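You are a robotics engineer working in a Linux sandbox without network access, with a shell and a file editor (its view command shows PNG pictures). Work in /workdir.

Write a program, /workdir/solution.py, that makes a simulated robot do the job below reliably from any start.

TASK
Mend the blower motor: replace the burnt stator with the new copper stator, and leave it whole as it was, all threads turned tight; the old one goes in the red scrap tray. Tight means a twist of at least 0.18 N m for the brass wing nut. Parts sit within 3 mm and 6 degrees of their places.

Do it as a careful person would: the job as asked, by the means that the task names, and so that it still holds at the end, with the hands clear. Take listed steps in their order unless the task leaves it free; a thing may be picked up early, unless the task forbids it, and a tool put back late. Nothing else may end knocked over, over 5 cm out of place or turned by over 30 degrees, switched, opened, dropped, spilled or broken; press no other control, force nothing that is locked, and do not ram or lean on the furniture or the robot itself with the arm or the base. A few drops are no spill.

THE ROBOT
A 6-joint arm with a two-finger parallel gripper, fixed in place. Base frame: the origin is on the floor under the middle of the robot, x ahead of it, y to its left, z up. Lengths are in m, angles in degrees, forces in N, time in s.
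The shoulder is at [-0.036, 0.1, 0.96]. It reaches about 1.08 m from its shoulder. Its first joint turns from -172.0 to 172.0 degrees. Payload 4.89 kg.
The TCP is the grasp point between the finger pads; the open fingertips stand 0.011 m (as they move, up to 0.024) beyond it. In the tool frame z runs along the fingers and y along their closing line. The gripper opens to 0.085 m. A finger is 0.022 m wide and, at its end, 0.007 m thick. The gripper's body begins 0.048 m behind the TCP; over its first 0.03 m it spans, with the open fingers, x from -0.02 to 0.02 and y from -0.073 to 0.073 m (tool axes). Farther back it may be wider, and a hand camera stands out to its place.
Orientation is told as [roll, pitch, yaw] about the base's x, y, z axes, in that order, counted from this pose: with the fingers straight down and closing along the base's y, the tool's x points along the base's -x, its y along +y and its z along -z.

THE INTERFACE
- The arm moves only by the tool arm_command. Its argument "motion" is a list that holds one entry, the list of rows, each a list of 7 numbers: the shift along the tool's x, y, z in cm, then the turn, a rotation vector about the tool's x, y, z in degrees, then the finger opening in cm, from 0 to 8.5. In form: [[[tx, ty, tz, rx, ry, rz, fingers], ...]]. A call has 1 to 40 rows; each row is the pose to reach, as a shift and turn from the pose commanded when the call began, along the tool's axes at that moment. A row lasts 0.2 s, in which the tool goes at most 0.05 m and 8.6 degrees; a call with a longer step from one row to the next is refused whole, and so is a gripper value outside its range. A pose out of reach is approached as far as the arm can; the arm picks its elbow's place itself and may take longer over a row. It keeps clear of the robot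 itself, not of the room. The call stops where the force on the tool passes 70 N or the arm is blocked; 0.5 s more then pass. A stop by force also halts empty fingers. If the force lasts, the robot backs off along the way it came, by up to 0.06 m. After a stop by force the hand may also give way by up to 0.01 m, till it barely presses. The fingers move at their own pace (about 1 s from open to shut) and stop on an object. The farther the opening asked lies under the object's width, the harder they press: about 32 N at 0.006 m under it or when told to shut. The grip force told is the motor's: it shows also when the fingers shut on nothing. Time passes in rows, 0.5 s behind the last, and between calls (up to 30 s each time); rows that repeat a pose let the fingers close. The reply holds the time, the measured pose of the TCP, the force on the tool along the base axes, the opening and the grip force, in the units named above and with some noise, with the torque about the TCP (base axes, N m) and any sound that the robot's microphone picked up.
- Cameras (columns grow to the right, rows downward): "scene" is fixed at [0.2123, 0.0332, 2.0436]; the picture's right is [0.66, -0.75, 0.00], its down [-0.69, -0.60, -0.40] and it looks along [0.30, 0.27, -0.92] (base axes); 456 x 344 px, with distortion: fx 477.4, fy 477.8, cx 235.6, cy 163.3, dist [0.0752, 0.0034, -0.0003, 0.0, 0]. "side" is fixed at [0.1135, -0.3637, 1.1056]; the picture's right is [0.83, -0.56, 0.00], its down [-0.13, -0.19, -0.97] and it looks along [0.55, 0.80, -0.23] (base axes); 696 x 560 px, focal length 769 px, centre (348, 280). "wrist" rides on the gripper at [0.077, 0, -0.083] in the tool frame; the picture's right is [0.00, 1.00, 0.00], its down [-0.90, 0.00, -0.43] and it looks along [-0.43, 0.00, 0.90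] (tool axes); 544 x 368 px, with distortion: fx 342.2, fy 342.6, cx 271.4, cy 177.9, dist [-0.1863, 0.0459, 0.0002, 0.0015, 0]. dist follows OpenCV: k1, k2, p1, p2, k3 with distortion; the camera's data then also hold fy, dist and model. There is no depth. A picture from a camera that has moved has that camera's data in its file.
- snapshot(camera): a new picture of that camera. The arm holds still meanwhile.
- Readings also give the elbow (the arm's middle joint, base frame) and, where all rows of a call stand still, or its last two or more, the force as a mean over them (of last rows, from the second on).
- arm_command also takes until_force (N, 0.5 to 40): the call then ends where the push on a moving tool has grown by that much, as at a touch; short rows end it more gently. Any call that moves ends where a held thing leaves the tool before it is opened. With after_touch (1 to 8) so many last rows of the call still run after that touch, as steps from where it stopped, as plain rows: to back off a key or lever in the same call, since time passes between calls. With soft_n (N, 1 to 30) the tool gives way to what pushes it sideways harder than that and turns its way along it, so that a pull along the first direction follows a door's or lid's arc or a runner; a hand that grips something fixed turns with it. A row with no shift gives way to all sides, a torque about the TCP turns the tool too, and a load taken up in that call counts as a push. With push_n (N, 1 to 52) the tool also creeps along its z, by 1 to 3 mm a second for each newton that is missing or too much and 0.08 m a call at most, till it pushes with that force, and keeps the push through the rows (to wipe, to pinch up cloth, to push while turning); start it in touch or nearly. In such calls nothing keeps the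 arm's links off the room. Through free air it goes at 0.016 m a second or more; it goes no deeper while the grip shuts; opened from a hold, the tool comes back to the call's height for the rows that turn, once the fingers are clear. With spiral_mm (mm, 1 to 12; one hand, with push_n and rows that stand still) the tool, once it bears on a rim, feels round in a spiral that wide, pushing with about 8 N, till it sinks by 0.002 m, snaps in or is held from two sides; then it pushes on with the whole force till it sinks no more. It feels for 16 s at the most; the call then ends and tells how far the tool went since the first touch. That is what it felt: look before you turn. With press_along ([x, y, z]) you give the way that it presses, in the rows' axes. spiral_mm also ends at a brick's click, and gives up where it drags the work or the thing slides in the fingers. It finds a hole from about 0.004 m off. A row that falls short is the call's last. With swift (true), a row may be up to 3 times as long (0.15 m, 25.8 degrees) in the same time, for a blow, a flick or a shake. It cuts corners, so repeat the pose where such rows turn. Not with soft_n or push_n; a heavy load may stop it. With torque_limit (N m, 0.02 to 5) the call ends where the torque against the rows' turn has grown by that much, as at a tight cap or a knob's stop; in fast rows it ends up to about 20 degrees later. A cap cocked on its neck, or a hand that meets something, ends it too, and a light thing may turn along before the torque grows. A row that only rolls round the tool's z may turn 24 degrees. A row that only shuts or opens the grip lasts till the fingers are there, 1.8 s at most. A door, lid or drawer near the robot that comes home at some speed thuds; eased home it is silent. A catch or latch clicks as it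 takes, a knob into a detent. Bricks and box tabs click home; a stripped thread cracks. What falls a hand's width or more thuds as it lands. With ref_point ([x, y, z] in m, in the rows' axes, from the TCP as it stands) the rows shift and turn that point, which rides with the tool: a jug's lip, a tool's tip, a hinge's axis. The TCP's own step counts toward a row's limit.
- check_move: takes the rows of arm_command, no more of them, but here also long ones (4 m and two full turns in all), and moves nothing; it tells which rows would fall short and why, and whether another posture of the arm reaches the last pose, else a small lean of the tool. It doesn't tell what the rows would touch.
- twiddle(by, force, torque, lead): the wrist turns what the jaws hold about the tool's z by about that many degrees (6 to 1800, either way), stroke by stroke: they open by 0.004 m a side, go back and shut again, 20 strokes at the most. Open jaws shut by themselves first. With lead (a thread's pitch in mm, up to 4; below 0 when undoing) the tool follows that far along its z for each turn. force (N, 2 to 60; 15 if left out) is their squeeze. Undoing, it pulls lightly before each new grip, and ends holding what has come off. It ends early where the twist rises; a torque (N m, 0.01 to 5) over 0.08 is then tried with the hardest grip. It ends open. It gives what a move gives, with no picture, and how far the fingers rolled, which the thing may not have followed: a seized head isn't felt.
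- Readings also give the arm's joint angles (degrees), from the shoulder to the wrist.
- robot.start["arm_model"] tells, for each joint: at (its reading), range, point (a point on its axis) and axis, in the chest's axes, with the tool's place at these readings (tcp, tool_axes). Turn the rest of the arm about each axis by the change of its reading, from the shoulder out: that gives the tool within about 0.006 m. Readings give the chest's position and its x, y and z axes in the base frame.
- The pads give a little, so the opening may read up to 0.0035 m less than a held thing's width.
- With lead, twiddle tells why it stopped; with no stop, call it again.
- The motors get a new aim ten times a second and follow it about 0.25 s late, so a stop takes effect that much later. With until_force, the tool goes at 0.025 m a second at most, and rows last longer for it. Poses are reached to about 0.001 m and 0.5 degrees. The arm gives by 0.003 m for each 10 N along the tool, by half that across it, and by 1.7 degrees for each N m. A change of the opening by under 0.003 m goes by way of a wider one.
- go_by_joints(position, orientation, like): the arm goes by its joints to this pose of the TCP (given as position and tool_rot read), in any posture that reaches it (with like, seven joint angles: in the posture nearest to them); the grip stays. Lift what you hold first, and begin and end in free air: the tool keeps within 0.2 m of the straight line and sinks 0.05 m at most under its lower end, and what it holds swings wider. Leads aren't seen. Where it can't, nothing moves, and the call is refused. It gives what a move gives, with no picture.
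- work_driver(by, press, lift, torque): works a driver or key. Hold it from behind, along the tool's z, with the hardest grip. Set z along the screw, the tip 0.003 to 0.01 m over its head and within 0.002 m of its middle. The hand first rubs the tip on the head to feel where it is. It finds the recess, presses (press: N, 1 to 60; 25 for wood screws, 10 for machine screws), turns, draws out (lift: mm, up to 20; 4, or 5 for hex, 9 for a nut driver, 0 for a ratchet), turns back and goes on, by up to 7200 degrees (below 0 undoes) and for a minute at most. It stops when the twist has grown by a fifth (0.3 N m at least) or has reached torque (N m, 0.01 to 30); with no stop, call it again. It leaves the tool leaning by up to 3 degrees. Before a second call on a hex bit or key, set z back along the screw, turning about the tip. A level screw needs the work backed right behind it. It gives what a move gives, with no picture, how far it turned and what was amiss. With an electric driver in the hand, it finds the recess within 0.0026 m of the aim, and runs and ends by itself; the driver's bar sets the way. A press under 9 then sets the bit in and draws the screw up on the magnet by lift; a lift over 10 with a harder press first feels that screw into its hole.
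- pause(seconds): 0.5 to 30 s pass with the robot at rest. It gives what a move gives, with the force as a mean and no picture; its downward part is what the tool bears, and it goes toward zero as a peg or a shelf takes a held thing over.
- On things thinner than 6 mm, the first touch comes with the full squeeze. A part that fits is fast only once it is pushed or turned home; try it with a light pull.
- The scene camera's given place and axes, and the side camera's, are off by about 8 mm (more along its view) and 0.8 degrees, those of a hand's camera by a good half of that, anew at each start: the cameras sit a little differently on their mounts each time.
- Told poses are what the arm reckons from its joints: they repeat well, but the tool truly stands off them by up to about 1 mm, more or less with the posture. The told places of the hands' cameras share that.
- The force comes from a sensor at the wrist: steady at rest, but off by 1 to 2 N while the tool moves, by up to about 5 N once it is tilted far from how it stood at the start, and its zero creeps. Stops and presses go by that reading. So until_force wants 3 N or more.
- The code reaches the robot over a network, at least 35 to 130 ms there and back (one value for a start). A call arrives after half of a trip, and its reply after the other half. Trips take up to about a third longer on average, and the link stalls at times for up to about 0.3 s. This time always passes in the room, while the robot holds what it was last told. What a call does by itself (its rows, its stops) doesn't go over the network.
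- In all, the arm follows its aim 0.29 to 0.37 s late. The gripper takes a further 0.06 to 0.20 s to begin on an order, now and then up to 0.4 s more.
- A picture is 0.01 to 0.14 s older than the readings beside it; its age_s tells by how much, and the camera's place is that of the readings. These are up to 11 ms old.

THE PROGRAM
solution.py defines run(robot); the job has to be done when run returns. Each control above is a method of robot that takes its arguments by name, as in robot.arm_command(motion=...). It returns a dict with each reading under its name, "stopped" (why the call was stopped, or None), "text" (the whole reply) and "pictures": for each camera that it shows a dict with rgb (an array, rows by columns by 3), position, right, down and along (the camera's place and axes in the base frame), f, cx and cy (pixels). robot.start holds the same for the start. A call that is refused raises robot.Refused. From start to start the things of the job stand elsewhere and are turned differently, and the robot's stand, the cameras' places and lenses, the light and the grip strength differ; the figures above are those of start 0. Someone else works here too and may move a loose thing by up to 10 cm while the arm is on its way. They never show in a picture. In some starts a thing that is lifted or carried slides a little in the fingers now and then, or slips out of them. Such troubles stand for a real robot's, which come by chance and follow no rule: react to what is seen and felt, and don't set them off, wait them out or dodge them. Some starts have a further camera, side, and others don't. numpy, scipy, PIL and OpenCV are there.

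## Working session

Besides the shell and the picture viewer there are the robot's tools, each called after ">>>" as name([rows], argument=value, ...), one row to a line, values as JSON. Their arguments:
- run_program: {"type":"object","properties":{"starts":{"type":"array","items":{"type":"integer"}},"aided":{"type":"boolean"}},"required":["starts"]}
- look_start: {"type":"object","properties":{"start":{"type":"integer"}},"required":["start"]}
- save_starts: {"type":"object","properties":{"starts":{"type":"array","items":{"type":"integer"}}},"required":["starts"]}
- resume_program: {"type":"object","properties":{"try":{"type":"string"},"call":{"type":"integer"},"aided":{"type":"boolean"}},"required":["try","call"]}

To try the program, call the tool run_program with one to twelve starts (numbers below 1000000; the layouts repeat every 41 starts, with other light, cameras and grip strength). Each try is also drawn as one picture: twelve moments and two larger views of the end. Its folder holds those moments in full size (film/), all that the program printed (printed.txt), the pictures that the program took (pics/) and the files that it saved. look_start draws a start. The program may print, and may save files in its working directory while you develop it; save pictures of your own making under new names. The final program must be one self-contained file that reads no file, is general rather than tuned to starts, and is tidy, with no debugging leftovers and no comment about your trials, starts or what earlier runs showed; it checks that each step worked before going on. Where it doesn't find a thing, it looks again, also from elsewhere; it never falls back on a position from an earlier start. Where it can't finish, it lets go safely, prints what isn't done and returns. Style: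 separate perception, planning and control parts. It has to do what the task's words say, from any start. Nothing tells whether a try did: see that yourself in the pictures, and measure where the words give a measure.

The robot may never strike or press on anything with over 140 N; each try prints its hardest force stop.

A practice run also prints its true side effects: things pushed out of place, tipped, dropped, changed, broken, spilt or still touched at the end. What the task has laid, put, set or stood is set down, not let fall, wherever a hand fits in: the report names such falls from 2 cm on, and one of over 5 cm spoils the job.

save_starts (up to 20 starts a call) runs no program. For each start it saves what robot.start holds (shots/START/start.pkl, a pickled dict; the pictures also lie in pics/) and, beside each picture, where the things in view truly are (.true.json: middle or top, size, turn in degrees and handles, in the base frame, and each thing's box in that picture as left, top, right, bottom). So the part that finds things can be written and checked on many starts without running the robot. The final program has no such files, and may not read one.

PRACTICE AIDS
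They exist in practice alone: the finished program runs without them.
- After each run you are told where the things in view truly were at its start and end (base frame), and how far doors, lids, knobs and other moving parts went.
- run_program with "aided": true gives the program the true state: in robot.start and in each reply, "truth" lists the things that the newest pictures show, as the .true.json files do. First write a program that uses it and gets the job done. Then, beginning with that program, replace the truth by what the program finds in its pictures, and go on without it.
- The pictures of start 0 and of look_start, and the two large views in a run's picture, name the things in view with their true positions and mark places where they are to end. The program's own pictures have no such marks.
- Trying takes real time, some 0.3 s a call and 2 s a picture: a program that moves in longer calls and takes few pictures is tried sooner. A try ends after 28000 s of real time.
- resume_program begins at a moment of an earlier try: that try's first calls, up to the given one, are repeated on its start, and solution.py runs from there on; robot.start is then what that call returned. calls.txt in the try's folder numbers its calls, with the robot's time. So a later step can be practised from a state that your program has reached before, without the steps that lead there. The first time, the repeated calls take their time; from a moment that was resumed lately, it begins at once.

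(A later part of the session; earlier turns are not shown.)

>>> run_program(starts=[64,65,66,67,68,69], aided=false)

```text
start 64: the program ran to its end; ended at 1038 s after 550 calls; force stops 0; side effects: none; picture: runs/037_start64/film.png
truly, at the start (base frame, m): new copper stator middle [0.72, 0.382, 0.754], turned -71.0 degrees; motor rotor middle [0.68, 0.53, 0.818], turned -90.0 degrees; motor end shield middle [0.68, 0.53, 0.821], turned -90.0 degrees; brass wing nut middle [0.68, 0.577, 0.837], turned -90.0 degrees; brass wing nut middle [0.68, 0.483, 0.837], turned -90.0 degrees; burnt stator middle [0.68, 0.53, 0.797], turned -90.0 degrees; motor scrap top [0.699, 0.243, 0.739], turned -77.0 degrees; red scrap tray middle [0.699, 0.243, 0.749], turned -77.0 degrees; green lead middle [0.58, 0.035, 0.738]; green plug middle [0.677, 0.061, 0.741], turned -90.0 degrees
truly, at the end (base frame, m): new copper stator middle [0.68, 0.53, 0.797], turned -46.0 degrees; motor rotor middle [0.68, 0.53, 0.818], turned -90.0 degrees; motor end shield middle [0.68, 0.53, 0.821], turned -90.0 degrees; brass wing nut middle [0.68, 0.577, 0.837], turned -130.0 degrees; brass wing nut middle [0.68, 0.483, 0.837], turned 46.0 degrees; burnt stator middle [0.699, 0.243, 0.758], turned -122.0 degrees; motor scrap top [0.699, 0.243, 0.739], turned -77.0 degrees; blower motor leaflet middle [0.925, 0.542, 0.868], turned -92.0 degrees; rotor block middle [0.765, 0.695, 0.747], turned -90.0 degrees; red scrap tray middle [0.699, 0.243, 0.749], turned -77.0 degrees
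Done: the new stator is in, both nuts are tight and the old stator is in the tray.

start 65: the program ran to its end; ended at 1004 s after 562 calls; force stops 0; side effects: none; picture: runs/037_start65/film.png
truly, at the start (base frame, m): new copper stator middle [0.801, 0.398, 0.754], turned -94.0 degrees; motor rotor middle [0.73, 0.53, 0.818], turned -90.0 degrees; motor end shield middle [0.73, 0.53, 0.821], turned -90.0 degrees; brass wing nut middle [0.73, 0.577, 0.837], turned -90.0 degrees; brass wing nut middle [0.73, 0.483, 0.837], turned -90.0 degrees; burnt stator middle [0.73, 0.53, 0.797], turned -90.0 degrees; motor scrap top [0.661, 0.376, 0.739], turned -116.0 degrees
truly, at the end (base frame, m): new copper stator middle [0.731, 0.53, 0.797], turned -46.0 degrees; motor rotor middle [0.73, 0.53, 0.818], turned -90.0 degrees; motor end shield middle [0.73, 0.53, 0.821], turned -90.0 degrees; brass wing nut middle [0.73, 0.577, 0.837], turned -127.0 degrees; brass wing nut middle [0.73, 0.483, 0.837], turned -131.0 degrees; burnt stator middle [0.66, 0.376, 0.758], turned -115.0 degrees; motor scrap top [0.661, 0.376, 0.739], turned -116.0 degrees; blower motor leaflet middle [0.965, 0.556, 0.868], turned -90.0 degrees; red scrap tray middle [0.661, 0.376, 0.749], turned -116.0 degrees; rotor block middle [0.815, 0.695, 0.747], turned -90.0 degrees
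fit the new stator: the new stator is not where it was; starting the step again
fit the end shield: the part slipped out of the fingers; starting the step again
Done: the new stator is in, both nuts are tight and the old stator is in the tray.

start 66: the program ran to its end; ended at 999 s after 561 calls; force stops 0; side effects: none; picture: runs/037_start66/film.png
truly, at the start (base frame, m): new copper stator middle [0.738, 0.452, 0.754], turned -139.0 degrees; motor rotor middle [0.68, 0.58, 0.818], turned -90.0 degrees; motor end shield middle [0.68, 0.58, 0.821], turned -90.0 degrees; brass wing nut middle [0.68, 0.627, 0.837], turned -90.0 degrees; brass wing nut middle [0.68, 0.533, 0.837], turned -90.0 degrees; burnt stator middle [0.68, 0.58, 0.797], turned -90.0 degrees; motor scrap top [0.581, 0.307, 0.739], turned -115.0 degrees; green lead middle [0.58, 0.085, 0.738]; red scrap tray middle [0.581, 0.307, 0.749], turned -115.0 degrees
truly, at the end (base frame, m): new copper stator middle [0.68, 0.58, 0.797], turned -135.0 degrees; motor rotor middle [0.68, 0.58, 0.818], turned -90.0 degrees; motor end shield middle [0.68, 0.58, 0.821], turned -90.0 degrees; brass wing nut middle [0.68, 0.627, 0.837], turned 51.0 degrees; brass wing nut middle [0.68, 0.533, 0.837], turned 48.0 degrees; burnt stator middle [0.582, 0.307, 0.758], turned -115.0 degrees; motor scrap top [0.581, 0.307, 0.739], turned -115.0 degrees; blower motor leaflet middle [0.939, 0.554, 0.868], turned -89.0 degrees; rotor block middle [0.765, 0.745, 0.747], turned -90.0 degrees; red scrap tray middle [0.581, 0.307, 0.749], turned -115.0 degrees
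Done: the new stator is in, both nuts are tight and the old stator is in the tray.

start 67: the program ran to its end; ended at 982 s after 557 calls; force stops 0; side effects: none; picture: runs/037_start67/film.png
truly, at the start (base frame, m): new copper stator middle [0.673, 0.456, 0.754], turned 65.0 degrees; motor rotor middle [0.73, 0.58, 0.818], turned -90.0 degrees; motor end shield middle [0.73, 0.58, 0.821], turned -90.0 degrees; brass wing nut middle [0.73, 0.627, 0.837], turned -90.0 degrees; brass wing nut middle [0.73, 0.533, 0.837], turned -90.0 degrees; burnt stator middle [0.73, 0.58, 0.797], turned -90.0 degrees; motor scrap top [0.726, 0.3, 0.739], turned -71.0 degrees
truly, at the end (base frame, m): new copper stator middle [0.73, 0.58, 0.797], turned 89.0 degrees; motor rotor middle [0.73, 0.58, 0.818], turned -90.0 degrees; motor end shield middle [0.73, 0.58, 0.821], turned -90.0 degrees; brass wing nut middle [0.73, 0.627, 0.837], turned -122.0 degrees; brass wing nut middle [0.73, 0.533, 0.837], turned -139.0 degrees; burnt stator middle [0.725, 0.301, 0.758], turned -116.0 degrees; motor scrap top [0.726, 0.3, 0.739], turned -71.0 degrees; blower motor leaflet middle [0.98, 0.522, 0.868], turned -90.0 degrees; rotor block middle [0.815, 0.745, 0.747], turned -90.0 degrees; red scrap tray middle [0.726, 0.3, 0.749], turned -71.0 degrees
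fit the new stator: the new stator is not where it was; starting the step again
Done: the new stator is in, both nuts are tight and the old stator is in the tray.

start 68: the program ran to its end; ended at 1089 s after 584 calls; force stops 0; side effects: none; picture: runs/037_start68/film.png
truly, at the start (base frame, m): new copper stator middle [0.645, 0.457, 0.754], turned 69.0 degrees; motor rotor middle [0.68, 0.58, 0.818], turned -90.0 degrees; motor end shield middle [0.68, 0.58, 0.821], turned -90.0 degrees; brass wing nut middle [0.68, 0.627, 0.837], turned -90.0 degrees; brass wing nut middle [0.68, 0.533, 0.837], turned -90.0 degrees; burnt stator middle [0.68, 0.58, 0.797], turned -90.0 degrees; motor scrap top [0.617, 0.283, 0.739], turned -88.0 degrees; green lead middle [0.58, 0.085, 0.738]; red scrap tray middle [0.617, 0.283, 0.749], turned -88.0 degrees; green plug middle [0.677, 0.111, 0.741], turned -90.0 degrees; green plug middle [0.677, 0.059, 0.741], turned -90.0 degrees; red lead middle [0.579, -0.055, 0.738]; red plug middle [0.677, -0.029, 0.741], turned -90.0 degrees
truly, at the end (base frame, m): new copper stator middle [0.68, 0.58, 0.797], turned 90.0 degrees; motor rotor middle [0.68, 0.58, 0.818], turned -90.0 degrees; motor end shield middle [0.68, 0.58, 0.821], turned -90.0 degrees; brass wing nut middle [0.68, 0.627, 0.837], turned 54.0 degrees; brass wing nut middle [0.68, 0.533, 0.837], turned -131.0 degrees; burnt stator middle [0.617, 0.283, 0.758], turned -118.0 degrees; motor scrap top [0.617, 0.283, 0.739], turned -88.0 degrees; blower motor leaflet middle [0.93, 0.566, 0.868], turned -89.0 degrees; rotor block middle [0.765, 0.745, 0.747], turned -90.0 degrees; red scrap tray middle [0.617, 0.283, 0.749],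 turned -88.0 degrees
fit the new stator: the part slipped out of the fingers; starting the step again
fit the new stator: the part slipped out of the fingers; starting the step again
Done: the new stator is in, both nuts are tight and the old stator is in the tray.

start 69: the program ran to its end; ended at 1010 s after 552 calls; force stops 0; side effects: none; picture: runs/037_start69/film.png
truly, at the start (base frame, m): new copper stator middle [0.097, -0.583, 0.754], turned 15.0 degrees; motor rotor middle [0.29, -0.53, 0.818], turned -135.0 degrees; motor end shield middle [0.29, -0.53, 0.821], turned -135.0 degrees; brass wing nut middle [0.323, -0.497, 0.837], turned -135.0 degrees; brass wing nut middle [0.257, -0.564, 0.837], turned -135.0 degrees; burnt stator middle [0.29, -0.53, 0.797], turned -135.0 degrees; motor scrap top [0.148, -0.743, 0.739], turned 125.0 degrees
truly, at the end (base frame, m): new copper stator middle [0.29, -0.53, 0.797], turned 45.0 degrees; motor rotor middle [0.29, -0.53, 0.818], turned -135.0 degrees; motor end shield middle [0.29, -0.531, 0.821], turned -135.0 degrees; brass wing nut middle [0.323, -0.497, 0.837], turned -52.0 degrees; brass wing nut middle [0.257, -0.564, 0.837], turned 110.0 degrees; burnt stator middle [0.148, -0.742, 0.758], turned -145.0 degrees; motor scrap top [0.148, -0.743, 0.739], turned 125.0 degrees; blower motor leaflet middle [0.497, -0.678, 0.868], turned -134.0 degrees; rotor block middle [0.467, -0.474, 0.747], turned -135.0 degrees; red scrap tray middle [0.148, -0.743, 0.749], turned 125.0 degrees
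Done: the new stator is in, both nuts are tight and the old stator is in the tray.
```

View /workdir/runs/037_start68/film.png

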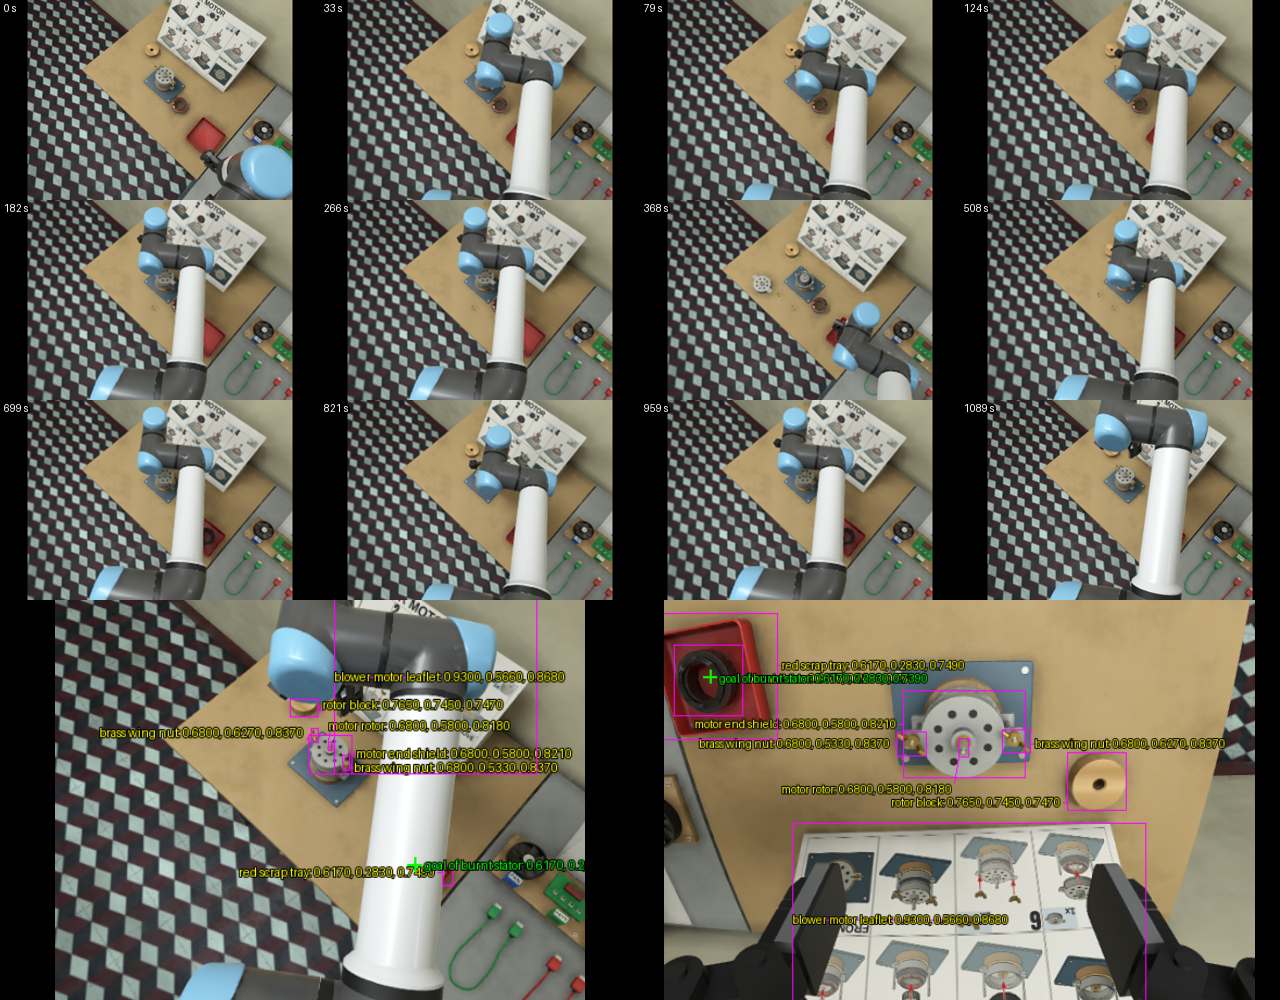

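```bash
cd /workdir && cp -r src src_bak9 && cat src/p5_job.py
```

```text
# ======================================================================================
# The job
# ======================================================================================

class Repair:
    """The steps of the repair; each of them can be started afresh after an upset."""

    ATTEMPTS = 12

    def __init__(self, robot):
        self.arm = Arm(robot)
        self.lookout = Lookout(self.arm)
        self.handler = Handler(self.arm, self.lookout)
        self.turners = {}
        self.height_felt = False

    @property
    def place(self):
        return self.lookout.place

    def steps(self):
        return [("find the motor, the tray and the new stator", self.lookout.survey),
                *((f"take the {name} off", partial(self.take_nut_off, name)) for name in NUTS),
                ("take the end shield off", self.take_shield_off),
                ("put the old stator in the tray", self.scrap_old_stator),
                ("fit the new stator", self.fit_new_stator),
                ("fit the end shield", self.fit_shield),
                *((f"screw the {name} on", partial(self.fit_nut, name)) for name in NUTS),
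                ("tighten the nuts", self.tighten_nuts),
                ("check the finished work", self.inspect)]

    def persist(self, title, step):
        for attempt in range(self.ATTEMPTS):
            try:
                if attempt:
                    self.handler.recover()
                return step()
            except Upset as upset:
                print(f"{title}: {upset}; starting the step again")
                self.turners.clear()
        raise Stuck("the same step goes wrong again and again")

    def locate_if_loose(self, name):
        if name not in self.place.seated:
            self.lookout.locate(name)

    def reach_nut(self, name):
        """Puts the fingers astride the wings of a nut that was seen on its stud."""
        pose, stud = self.place.bodies[name].pose, self.place.seat(name).p
        turner = self.turners[name] = NutTurner(self.arm, stud, pose.yaw, pose.p[2] - stud[2])
        self.lookout.go(turner.clear(), turner.STRADDLE)
        turner.find_hub(0.006 if self.height_felt else 0.018)
        return turner

    def take_nut_off(self, name):
        place, handler = self.place, self.handler
        self.lookout.locate(name)
        if not place.is_on_stud(name):
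            return handler.put_aside(name)
        turner = self.reach_nut(name)
        if not self.height_felt:
            self.height_felt = True
            self.lookout.calibrate(place.level + turner.rise)
            turner.stud, turner.rise = place.seat(name).p, 0.0
        turner.undo()
        handler.take(name, WING_GRASPS[0])
        handler.lift()
        handler.park()

    def take_shield_off(self):
        self.locate_if_loose("end shield")
        self.handler.put_aside("end shield")

    def scrap_old_stator(self):
        place, handler, lookout, name = self.place, self.handler, self.lookout, "old stator"
        lookout.locate("tray")
        self.locate_if_loose(name)
        if place.is_in_tray(name) and not place.fitting_grasp(name):
            return
        handler.fetch(name)
        floor = place.bodies["tray"].pose.raised(TRAY_FLOOR)
        hand = place.placing(handler.load, [floor.turned(yaw * Z) for yaw in range(0, 360, 15)],
                             handler.grasp.opening)
        if hand is None:
            raise Upset("the hand has no room in the tray")
        handler.carry(hand.raised(TRAVEL_HEIGHT))
        lookout.confirm("tray", handler.part)
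        if not handler.set_down(hand):
            raise Upset("something is in the way in the tray")
        lookout.locate(name)
        if not place.is_in_tray(name):
            raise Upset("the old stator is not in the tray")

    def lower_over_shaft(self, seat, over):
        """Lowers the held part along the shaft, feeling its way, to a height over its seat."""
        arm, handler = self.arm, self.handler
        above = seat.raised(self.place.level + SHAFT_TOP + OVER_POSTS - seat.p[2])
        handler.carry(above @ handler.load.pose.inverse)
        handler.look_at_load()
        arm.move(above @ handler.load.pose.inverse, within=EXACT)
        height = (seat @ handler.load.pose.inverse).p[2] + over
        for _ in range(4):
            arm.feel(arm.aim.raised(height - arm.aim.p[2]), force=4, pace=0.0025)
            if arm.pose.p[2] < height + 0.002 or arm.feel_round(0.003, 8) < 0.0015:
                break
        if arm.pose.p[2] > height + 0.008:
            raise Upset("the part does not go down to its seat")
        handler.let_go()

    def check_seat(self, name, top, opening):
        if abs(self.handler.press_home(name, top, opening)) > 0.0018:
            raise Upset(f"the {name} does not sit right")
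        self.place.note_seated(name)

    def fit_new_stator(self):
        """The palm would meet the shaft, so the stator is let go just over its seat."""
        place, handler, name, over = self.place, self.handler, "new stator", 0.0055
        self.lookout.locate(name)
        handler.fetch(name)
        seats = [place.seat(name).raised(over + 0.002).turned(yaw * Z) for yaw in range(0, 360, 45)]
        hand = place.placing(handler.load, seats, WIDEST)
        if hand is None:
            raise Upset("the hand has no room at the motor")
        self.lower_over_shaft((hand @ handler.load.pose).raised(-over - 0.002), over)
        self.check_seat(name, STATOR_HEIGHT, 0.048)

    def fit_shield(self):
        place, handler, name = self.place, self.handler, "end shield"
        self.lookout.locate(name)
        handler.fetch(name)
        seat = place.seat(name)
        if not self.arm.kinematics.reaches(seat @ handler.load.pose.inverse):
            seat = seat.turned(180 * Z)
        self.lower_over_shaft(seat, -0.001)
        self.check_seat(name, SHIELD_FACE, 0.045)

    def start_nut(self, name):
        """Lowers the held nut onto its stud, down to where the thread begins."""
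        arm, handler, stud = self.arm, self.handler, self.place.seat(name).p
        turner = NutTurner(arm, stud, arm.kinematics.swivel(stud) + 60, THREAD_LENGTH)
        handler.carry(turner.hand(lift=0.02))
        handler.look_at_load()
        held = (turner.hand() @ handler.load.pose).p
        goal = turner.hand().shifted(stud + THREAD_LENGTH * Z - held)
        arm.move(arm.kinematics.within_reach(goal.raised(0.011), 0), within=EXACT)
        arm.feel(goal.raised(-0.002), force=3, pace=0.0012)
        for _ in range(2):
            if arm.pose.p[2] > goal.p[2] + 0.003:
                arm.feel_round(0.004, 6)
        if arm.pose.p[2] > goal.p[2] + 0.0055:
            raise Upset("the nut does not go onto its stud")
        self.place.note(name, handler.part.pose)
        handler.name = handler.load = None
        arm.open(turner.STRADDLE)
        turner.find_hub()
        if abs(turner.rise - THREAD_LENGTH) > 0.002:
            raise Upset("the nut does not sit on the thread")
        turner.rise = THREAD_LENGTH
        self.turners[name] = turner
        return turner

    def fit_nut(self, name):
        self.lookout.locate(name)
        if self.place.is_on_stud(name):
            turner = self.reach_nut(name)
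        else:
            self.handler.fetch(name)
            turner = self.start_nut(name)
        turner.run_down()
        turner.withdraw()
        self.place.note_seated(name)

    def return_to_nut(self, name):
        if name not in self.turners:
            self.lookout.locate(name)
            return self.reach_nut(name)
        turner = self.turners[name]
        self.lookout.go(turner.clear(), 0.02)
        self.arm.move(turner.hand(lift=0.01), within=EXACT)
        if self.arm.feel(turner.hand(), pace=0.003):
            raise Upset("the fingers met the nut")
        return turner

    def tighten_nuts(self):
        """By turns and a little at a time, so that the shield stays level."""
        tight_in_a_row = 0
        for name in list(NUTS) * 12:
            turner = self.return_to_nut(name)
            tight_in_a_row = tight_in_a_row + 1 if turner.tighten(60) else 0
            turner.withdraw()
            if tight_in_a_row > len(NUTS):
                return
        raise Stuck("the nuts do not get tight")

    def inspect(self):
        place, lookout = self.place, self.lookout
        for name in ("tray", "old stator"):
            lookout.locate(name)
        if not place.is_in_tray("old stator"):
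            self.scrap_old_stator()
        lookout.locate("end shield")
        shield, seat = place.bodies["end shield"].pose, place.seat("end shield")
        if np.linalg.norm(shield.p - seat.p) > 0.003 or shield.tilt > 4:
            raise Stuck("the end shield is not in its place")

    def stand_clear(self):
        """Puts down what the hand holds and raises it."""
        arm = self.arm
        try:
            self.handler.recover()
        except (Stuck, Upset):
            if arm.held_width:
                arm.feel(arm.aim.raised(-0.2), force=3, pace=0.005)
                arm.open(arm.width + 0.012)
        arm.feel(arm.kinematics.within_reach(arm.aim.raised(0.08)), force=20, pace=0.005)


def run(robot):
    repair = Repair(robot)
    steps = repair.steps()
    try:
        while steps:
            repair.persist(*steps[0])
            steps.pop(0)
        print("Done: the new stator is in, both nuts are tight and the old stator is in the tray.")
    except Exception as trouble:  # whatever it is, the hand must still let go safely
        print(f"Stopping: {trouble}. Not done: {'; '.join(title for title, _ in steps)}.")
    with suppress(Upset):
        repair.stand_clear()
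```

```bash
cd /workdir && cat src/p1_*.py
```

```text
"""Mends the blower motor: nuts and end shield off, stators swapped, shield on, nuts tight.

The file has five parts: shapes, perception, planning, control and the job.
Lengths are in metres, angles in degrees, forces in newtons.
"""
import itertools
import math
from contextlib import suppress
from dataclasses import dataclass, replace
from functools import lru_cache, partial
from operator import attrgetter, itemgetter

import cv2
import numpy as np
from scipy.ndimage import uniform_filter1d
from scipy.optimize import least_squares
from scipy.spatial.transform import Rotation

# ======================================================================================
# Shapes: poses, solids, and the dimensions of the motor's parts and of the hand
# ======================================================================================

X, Y, Z = np.eye(3)


def unit(vectors):
    return vectors / np.maximum(np.linalg.norm(vectors, axis=-1, keepdims=True), 1e-12)


def apart(first, second):
    """The level distance between points."""
    return np.linalg.norm((first - second)[..., :2], axis=-1)


def wrap(angle, period=360.0):
    return (angle + period / 2) % period - period / 2


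def heading(vector):
    return math.degrees(math.atan2(vector[1], vector[0]))


def towards(angle):
    return np.array([math.cos(math.radians(angle)), math.sin(math.radians(angle)), 0.0])


def turn(vector):
    """The matrix of a rotation vector given in degrees."""
    return cv2.Rodrigues(np.radians(np.asarray(vector, float)))[0]


def turn_vector(matrix):
    return Rotation.from_matrix(matrix).as_rotvec(degrees=True)


def swing(start, end):
    """The rotation vector of the shortest turn from one direction to another."""
    axis = np.cross(start, end)
    return unit(axis) * math.degrees(math.atan2(np.linalg.norm(axis), start @ end))


class Pose:
    """A place and an attitude; `pose @ x` takes points or a pose out of its frame."""

    def __init__(self, p=(0, 0, 0), R=np.eye(3)):
        self.p, self.R = np.array(p, float), np.array(R, float)

    @staticmethod
    def standing(p, yaw):
        return Pose(p, turn(yaw * Z))

    def __matmul__(self, other):
        if isinstance(other, Pose):
            return Pose(self @ other.p, self.R @ other.R)
        return np.asarray(other) @ self.R.T + self.p

    def local(self, points):
        return (points - self.p) @ self.R

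    def shifted(self, shift):
        return Pose(self.p + shift, self.R)

    def raised(self, height):
        return self.shifted(height * Z)

    def backed(self, distance):
        return self.shifted(-distance * self.axis)

    def turned(self, vector):
        return Pose(self.p, turn(vector) @ self.R)

    def spun(self, angle):
        """Turned about its own z axis."""
        return Pose(self.p, self.R @ turn(angle * Z))

    @property
    def inverse(self):
        return Pose(-self.p @ self.R, self.R.T)

    @property
    def axis(self):
        return self.R[:, 2]

    @property
    def tilt(self):
        return math.degrees(math.acos(np.clip(self.R[2, 2], -1, 1)))

    @property
    def yaw(self):
        return heading(self.R[:, 0])


def angle_between(first, second):
    return np.linalg.norm(turn_vector(first.R.T @ second.R))


def circle(radius, z, centre=(0, 0), step=0.002):
    """Points on a level circle, with their tangents."""
    angles = np.linspace(0, 2 * np.pi, int(np.clip(2 * np.pi * radius / step, 12, 72)), False)
    cos, sin, zero = np.cos(angles), np.sin(angles), 0 * angles
    return np.c_[centre[0] + radius * cos, centre[1] + radius * sin, zero + z, -sin, cos, zero]


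def segment(start, end, step=0.0015):
    """Points along a line, with their tangents."""
    count = int(np.clip(np.linalg.norm(end - start) / step, 2, 16))
    points = start + np.outer((np.arange(count) + 0.5) / count, end - start)
    return np.c_[points, np.tile(unit(end - start), (count, 1))]


class Drum:
    """An upright cylinder, hollow if it has a bore; with bevelled ends it looks shorter."""

    def __init__(self, radius, low, high, bore=0.0, centre=(0, 0), bevel=0.0):
        self.radius, self.low, self.high, self.bore = radius, low, high, bore
        self.centre = np.array(centre, float)
        self.rims = low + bevel, high - bevel
        radii = (radius, bore) if bore else (radius,)
        self.edges = np.vstack([circle(r, z, centre) for r in radii for z in self.rims])
        self.corners = np.vstack([circle(radius - bevel, z, centre) for z in (low, high)])[:, :3]

    def distance(self, points):
        r = np.hypot(points[..., 0] - self.centre[0], points[..., 1] - self.centre[1])
        side = np.maximum(r - self.radius, self.bore - r) if self.bore else r - self.radius
        return np.maximum(side, np.maximum(self.low - points[..., 2], points[..., 2] - self.high))

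    def hit(self, eye, rays):
        """How far each ray goes before it meets the solid."""
        offset = eye[:2] - self.centre
        a = rays[:, 0] ** 2 + rays[:, 1] ** 2 + 1e-12
        b = rays[:, :2] @ offset / a

        def within(radius):
            square = b * b - (offset @ offset - radius ** 2) / a
            half = np.where(square > 0, np.sqrt(abs(square)), -1.0)
            return -b - half, -b + half

        low, high = ((z - eye[2]) / (rays[:, 2] + 1e-12) for z in self.rims)
        enter, leave = within(self.radius)
        enter = np.maximum(enter, np.minimum(low, high))
        leave = np.minimum(leave, np.maximum(low, high))
        if self.bore:
            into, out = within(self.bore)
            enter = np.where((into < enter) & (enter < out), out, enter)
        return np.where((0 < enter) & (enter < leave), enter, np.inf)

    def outline(self, eye):
        offset = eye[:2] - self.centre
        if np.linalg.norm(offset) <= self.radius:
            return self.edges
        spread = math.degrees(math.acos(self.radius / np.linalg.norm(offset)))
        feet = [np.r_[self.centre, 0] + self.radius * towards(heading(offset) + side * spread)
                for side in (-1, 1)]
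        flanks = [segment(*(foot + z * Z for z in self.rims)) for foot in feet]
        return np.vstack([self.edges, *flanks])


class Slab:
    """A convex polygon in the plane of two axes, extruded along the third."""

    def __init__(self, polygon, first, second, low, high):
        normal = np.abs(np.cross(first, second))
        base = np.array(polygon) @ np.array([first, second])
        following = np.roll(base, -1, axis=0)
        self.corners = np.vstack([base + low * normal, base + high * normal])
        outward = unit(np.cross(following - base, normal))
        outward *= np.sign(np.sum(outward * (base - base.mean(axis=0)), axis=1))[:, None]
        self.normals = np.vstack([outward, -normal, normal])
        self.offsets = np.r_[np.sum(outward * base, axis=1), -low, high]
        self.edges = np.vstack(
            [segment(a + level * normal, b + level * normal)
             for a, b in zip(base, following) for level in (low, high)]
            + [segment(a + low * normal, a + high * normal) for a in base])

    def distance(self, points):
        return (points @ self.normals.T - self.offsets).max(axis=-1)

    def hit(self, eye, rays):
        slopes = self.normals @ rays.T + 1e-12
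        lengths = (self.offsets - self.normals @ eye)[:, None] / slopes
        enter = np.where(slopes < 0, lengths, -np.inf).max(axis=0)
        leave = np.where(slopes > 0, lengths, np.inf).min(axis=0)
        return np.where((0 < enter) & (enter < leave), enter, np.inf)

    def outline(self, _eye):
        return self.edges


def box(xs, ys, zs):
    return Slab([(xs[0], ys[0]), (xs[1], ys[0]), (xs[1], ys[1]), (xs[0], ys[1])], X, Y, *zs)


class Shape:
    """Solids in one frame; if it has marks, these are the lines it is recognised by."""

    def __init__(self, solids, marks=()):
        self.solids, self.marks = list(solids), list(marks)
        self.corners = np.vstack([solid.corners for solid in self.solids])
        self.middle = (self.corners.min(axis=0) + self.corners.max(axis=0)) / 2
        self.radius = np.linalg.norm(self.corners - self.middle, axis=1).max()

    def distance(self, points):
        return np.min([solid.distance(points) for solid in self.solids], axis=0)

    def outline(self, eye):
        return np.vstack(self.marks or [solid.outline(eye) for solid in self.solids])


@dataclass
class Body:
    """A shape at a pose."""
    shape: Shape
    pose: Pose

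    @property
    def middle(self):
        return self.pose @ self.shape.middle

    @property
    def corners(self):
        return self.pose @ self.shape.corners

    @property
    def bottom(self):
        return self.corners[:, 2].min()

    @property
    def top(self):
        return self.corners[:, 2].max()

    def distance(self, points):
        return self.shape.distance(self.pose.local(points))

    def moved(self, shift, vector):
        """Its pose after a shift and a turn about its middle."""
        pose = self.pose.turned(vector)
        return pose.shifted(self.middle + shift - pose @ self.shape.middle)

    def hits(self, eye, rays):
        """How far each ray goes before it meets each of the solids."""
        eye, rays = self.pose.local(eye), rays @ self.pose.R
        return np.array([solid.hit(eye, rays) for solid in self.shape.solids])


# The motor's frame has its origin on the bench under the shaft, and x along the two studs.
PLATE_TOP = 0.008
HOUSING_TOP = 0.0595
STATOR_SEAT = 0.043
SHIELD_SEAT = 0.067
NUT_SEAT = 0.094
STUD_TOP = 0.106
SHAFT_TOP = 0.134
STUD_SPACING = 0.047
THREAD_LENGTH = 0.0048
THREAD_PITCH = 0.0008
SIDES = (1, -1)

# The frame of a loose part has its origin in the middle of its underside.
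NUT_HUB = 0.009
WING_ENDS = np.array([(side * 0.015, 0, 0.015) for side in SIDES])
WING_THICKNESS = 0.0032
SHIELD_WIDTH = 0.0804
LUG = 0.009
LUG_UNDERSIDE = 0.021
SHIELD_FACE = 0.027
SHIELD_HEIGHT = 0.039
BOSS_WIDTH = 0.022
VENT_RADIUS = 0.004
VENTS = np.array([0.025 * towards(22.5 + 45 * k) + SHIELD_FACE * Z for k in range(8)])
CORE_TOP = 0.030
CORE_WIDTH = 0.073
COIL_WIDTH = 0.062
STATOR_HEIGHT = 0.038
TRAY_HALF = 0.0625
TRAY_FLOOR = 0.004
TRAY_RIM = 0.028


def lug_marks(side, z):
    """The hole and the two long edges of one of the shield's lugs."""
    edges = [segment(*np.array([(side * 0.041, y, z), (side * 0.053, y, z)])) for y in (-LUG, LUG)]
    return [circle(0.003, z, (side * STUD_SPACING, 0)), *edges]


WING = [(0.005, 0.001), (0.0128, 0.0048), (0.015, 0.015), (0.0105, 0.017), (0.005, 0.008)]
NUT = Shape([Drum(0.0065, 0, NUT_HUB, bore=0.0027)]
            + [Slab(WING, side * X, Z, -WING_THICKNESS / 2, WING_THICKNESS / 2) for side in SIDES])
SHIELD = Shape([Drum(SHIELD_WIDTH / 2, 0, LUG_UNDERSIDE, bore=0.037),
                Drum(SHIELD_WIDTH / 2, LUG_UNDERSIDE, SHIELD_FACE),
                Drum(BOSS_WIDTH / 2, 0.017, SHIELD_HEIGHT),
                box((-0.057, 0.057), (-LUG, LUG), (LUG_UNDERSIDE, SHIELD_FACE))],
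               [circle(VENT_RADIUS, SHIELD_FACE, vent, 0.001) for vent in VENTS]
               + [circle(SHIELD_WIDTH / 2, z) for z in (0, SHIELD_FACE)] + [circle(0.0325, 0.008)]
               + [circle(BOSS_WIDTH / 2, z) for z in (0.017, SHIELD_HEIGHT)]
               + [mark for side in SIDES for z in (LUG_UNDERSIDE, SHIELD_FACE)
                  for mark in lug_marks(side, z)])
STATOR = Shape([Drum(CORE_WIDTH / 2, STATOR_HEIGHT - CORE_TOP, CORE_TOP, bore=0.022, bevel=0.001),
                Drum(COIL_WIDTH / 2, 0, STATOR_HEIGHT, bore=0.024, bevel=0.0035)])
TRAY = Shape([box((-TRAY_HALF, TRAY_HALF), (-TRAY_HALF, TRAY_HALF), (0, TRAY_FLOOR))]
             + [Slab([(0.06, -TRAY_HALF), (TRAY_HALF, -TRAY_HALF), (TRAY_HALF, TRAY_HALF),
                      (0.06, TRAY_HALF)], side * a, b, 0, TRAY_RIM)
                for side in SIDES for a, b in ((X, Y), (Y, X))],
             [segment(*(side * half * a + end * 0.052 * b + TRAY_RIM * Z for end in SIDES))
              for side in SIDES for a, b in ((X, Y), (Y, X)) for half in (0.06, TRAY_HALF)])
SCREWS = np.array([(0.07 * a, 0.05 * b, 0.0092) for a in SIDES for b in SIDES])
BASE = Shape([box((-0.0805, 0.0805), (-0.0605, 0.0605), (0, PLATE_TOP)),
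              Drum(0.044, PLATE_TOP, 0.028), Drum(0.0402, 0.028, HOUSING_TOP),
              Drum(0.0215, HOUSING_TOP, 0.072), Drum(0.0075, 0.072, 0.083),
              Drum(0.004, 0.072, SHAFT_TOP), box((-0.055, 0.055), (-0.008, 0.008), (0.032, 0.042))]
             + [Drum(0.0025, 0.042, STUD_TOP, centre=(side * STUD_SPACING, 0)) for side in SIDES],
             [circle(0.0042, screw[2], screw, 0.001) for screw in SCREWS])
CLOSED_MOTOR = Shape(
    BASE.solids + [Drum(0.0402, HOUSING_TOP, NUT_SEAT), Drum(0.0115, NUT_SEAT, 0.1065)]
    + [box((side * 0.032, side * 0.062), (-0.008, 0.008), (0.088, 0.111)) for side in SIDES],
    BASE.marks + [circle(VENT_RADIUS, NUT_SEAT, vent, 0.001) for vent in VENTS]
    + [circle(0.0402, NUT_SEAT)])


@dataclass(frozen=True)
class Kind:
    """How a loose thing looks and how it may lie.

    The solids numbered in `tinted` have the colour `tone`. The thing looks the same after a turn
    by `period` (0: after any turn), and a good fit finds `least_edges` of its outline. Fallen
    over, it is looked for at each of the `tilts`, spun about its own axis by each of the `spins`.
    """
    shape: Shape
    tone: str
    tinted: tuple
    period: float
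    least_edges: float
    tilts: tuple = ()
    spins: tuple = (0,)


WING_NUT = Kind(NUT, "brass", (0, 1, 2), 180, 0.35, (30, 60, 90, 121, 150, 180), (0, 90))
END_SHIELD = Kind(SHIELD, "steel", (0, 1, 2, 3), 180, 0.42, (20, 45, 70, 90, 120, 155, 180),
                  (0, 45, 90, 135))
NEW_STATOR = Kind(STATOR, "copper", (1,), 0, 0.3, (12, 25, 45, 70, 90))
OLD_STATOR = Kind(STATOR, "burnt", (0, 1), 0, 0.25, (12, 25, 45, 70, 90))
SCRAP_TRAY = Kind(TRAY, "red", (0, 1, 2, 3, 4), 90, 0.3)
NUTS = {"right nut": 1, "left nut": -1}
KINDS = {"right nut": WING_NUT, "left nut": WING_NUT, "end shield": END_SHIELD,
         "old stator": OLD_STATOR, "new stator": NEW_STATOR, "tray": SCRAP_TRAY}

FINGER_HALF = 0.011
PALM = 0.048
WIDEST = 0.085


def fingertip(opening):
    """How far the fingertips stand beyond the TCP: they swing forward as they close."""
    return math.sqrt(0.0575 ** 2 - (0.037 - (WIDEST - opening) / 2) ** 2) - 0.033


@lru_cache(maxsize=None)
def hand_shape(opening):
    """Fingers, linkage, body and camera, in the tool frame."""
    inner, tip = opening / 2, fingertip(opening)
    pad = [(inner, tip), (inner + 0.007, tip), (inner + 0.008, tip - 0.038), (inner, tip - 0.038)]
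    back = [(inner + 0.007, tip - 0.012), (inner + 0.014, tip - 0.018),
            (inner + 0.018, tip - 0.04), (inner + 0.007, tip - 0.04)]
    link = [(inner + 0.002, tip - 0.038), (inner + 0.026, tip - 0.038),
            (0.064 + opening / 9, -0.066), (0.06, -0.095), (0.008, -0.095), (0.008, -0.075)]
    solids = [Slab(polygon, side * Y, Z, -half, half) for side in SIDES
              for polygon, half in ((pad, FINGER_HALF), (back, FINGER_HALF), (link, 0.02))]
    return Shape(solids + [box((-0.02, 0.02), (-0.03, 0.03), (-0.08, -PALM)),
                           Drum(0.042, -0.2, -0.075),
                           box((-0.062, -0.03), (-0.02, 0.02), (-0.115, -0.075)),
                           box((0.04, 0.105), (-0.024, 0.024), (-0.12, -0.09)),
                           box((0.06, 0.1), (-0.024, 0.024), (-0.1, -0.074))])
```

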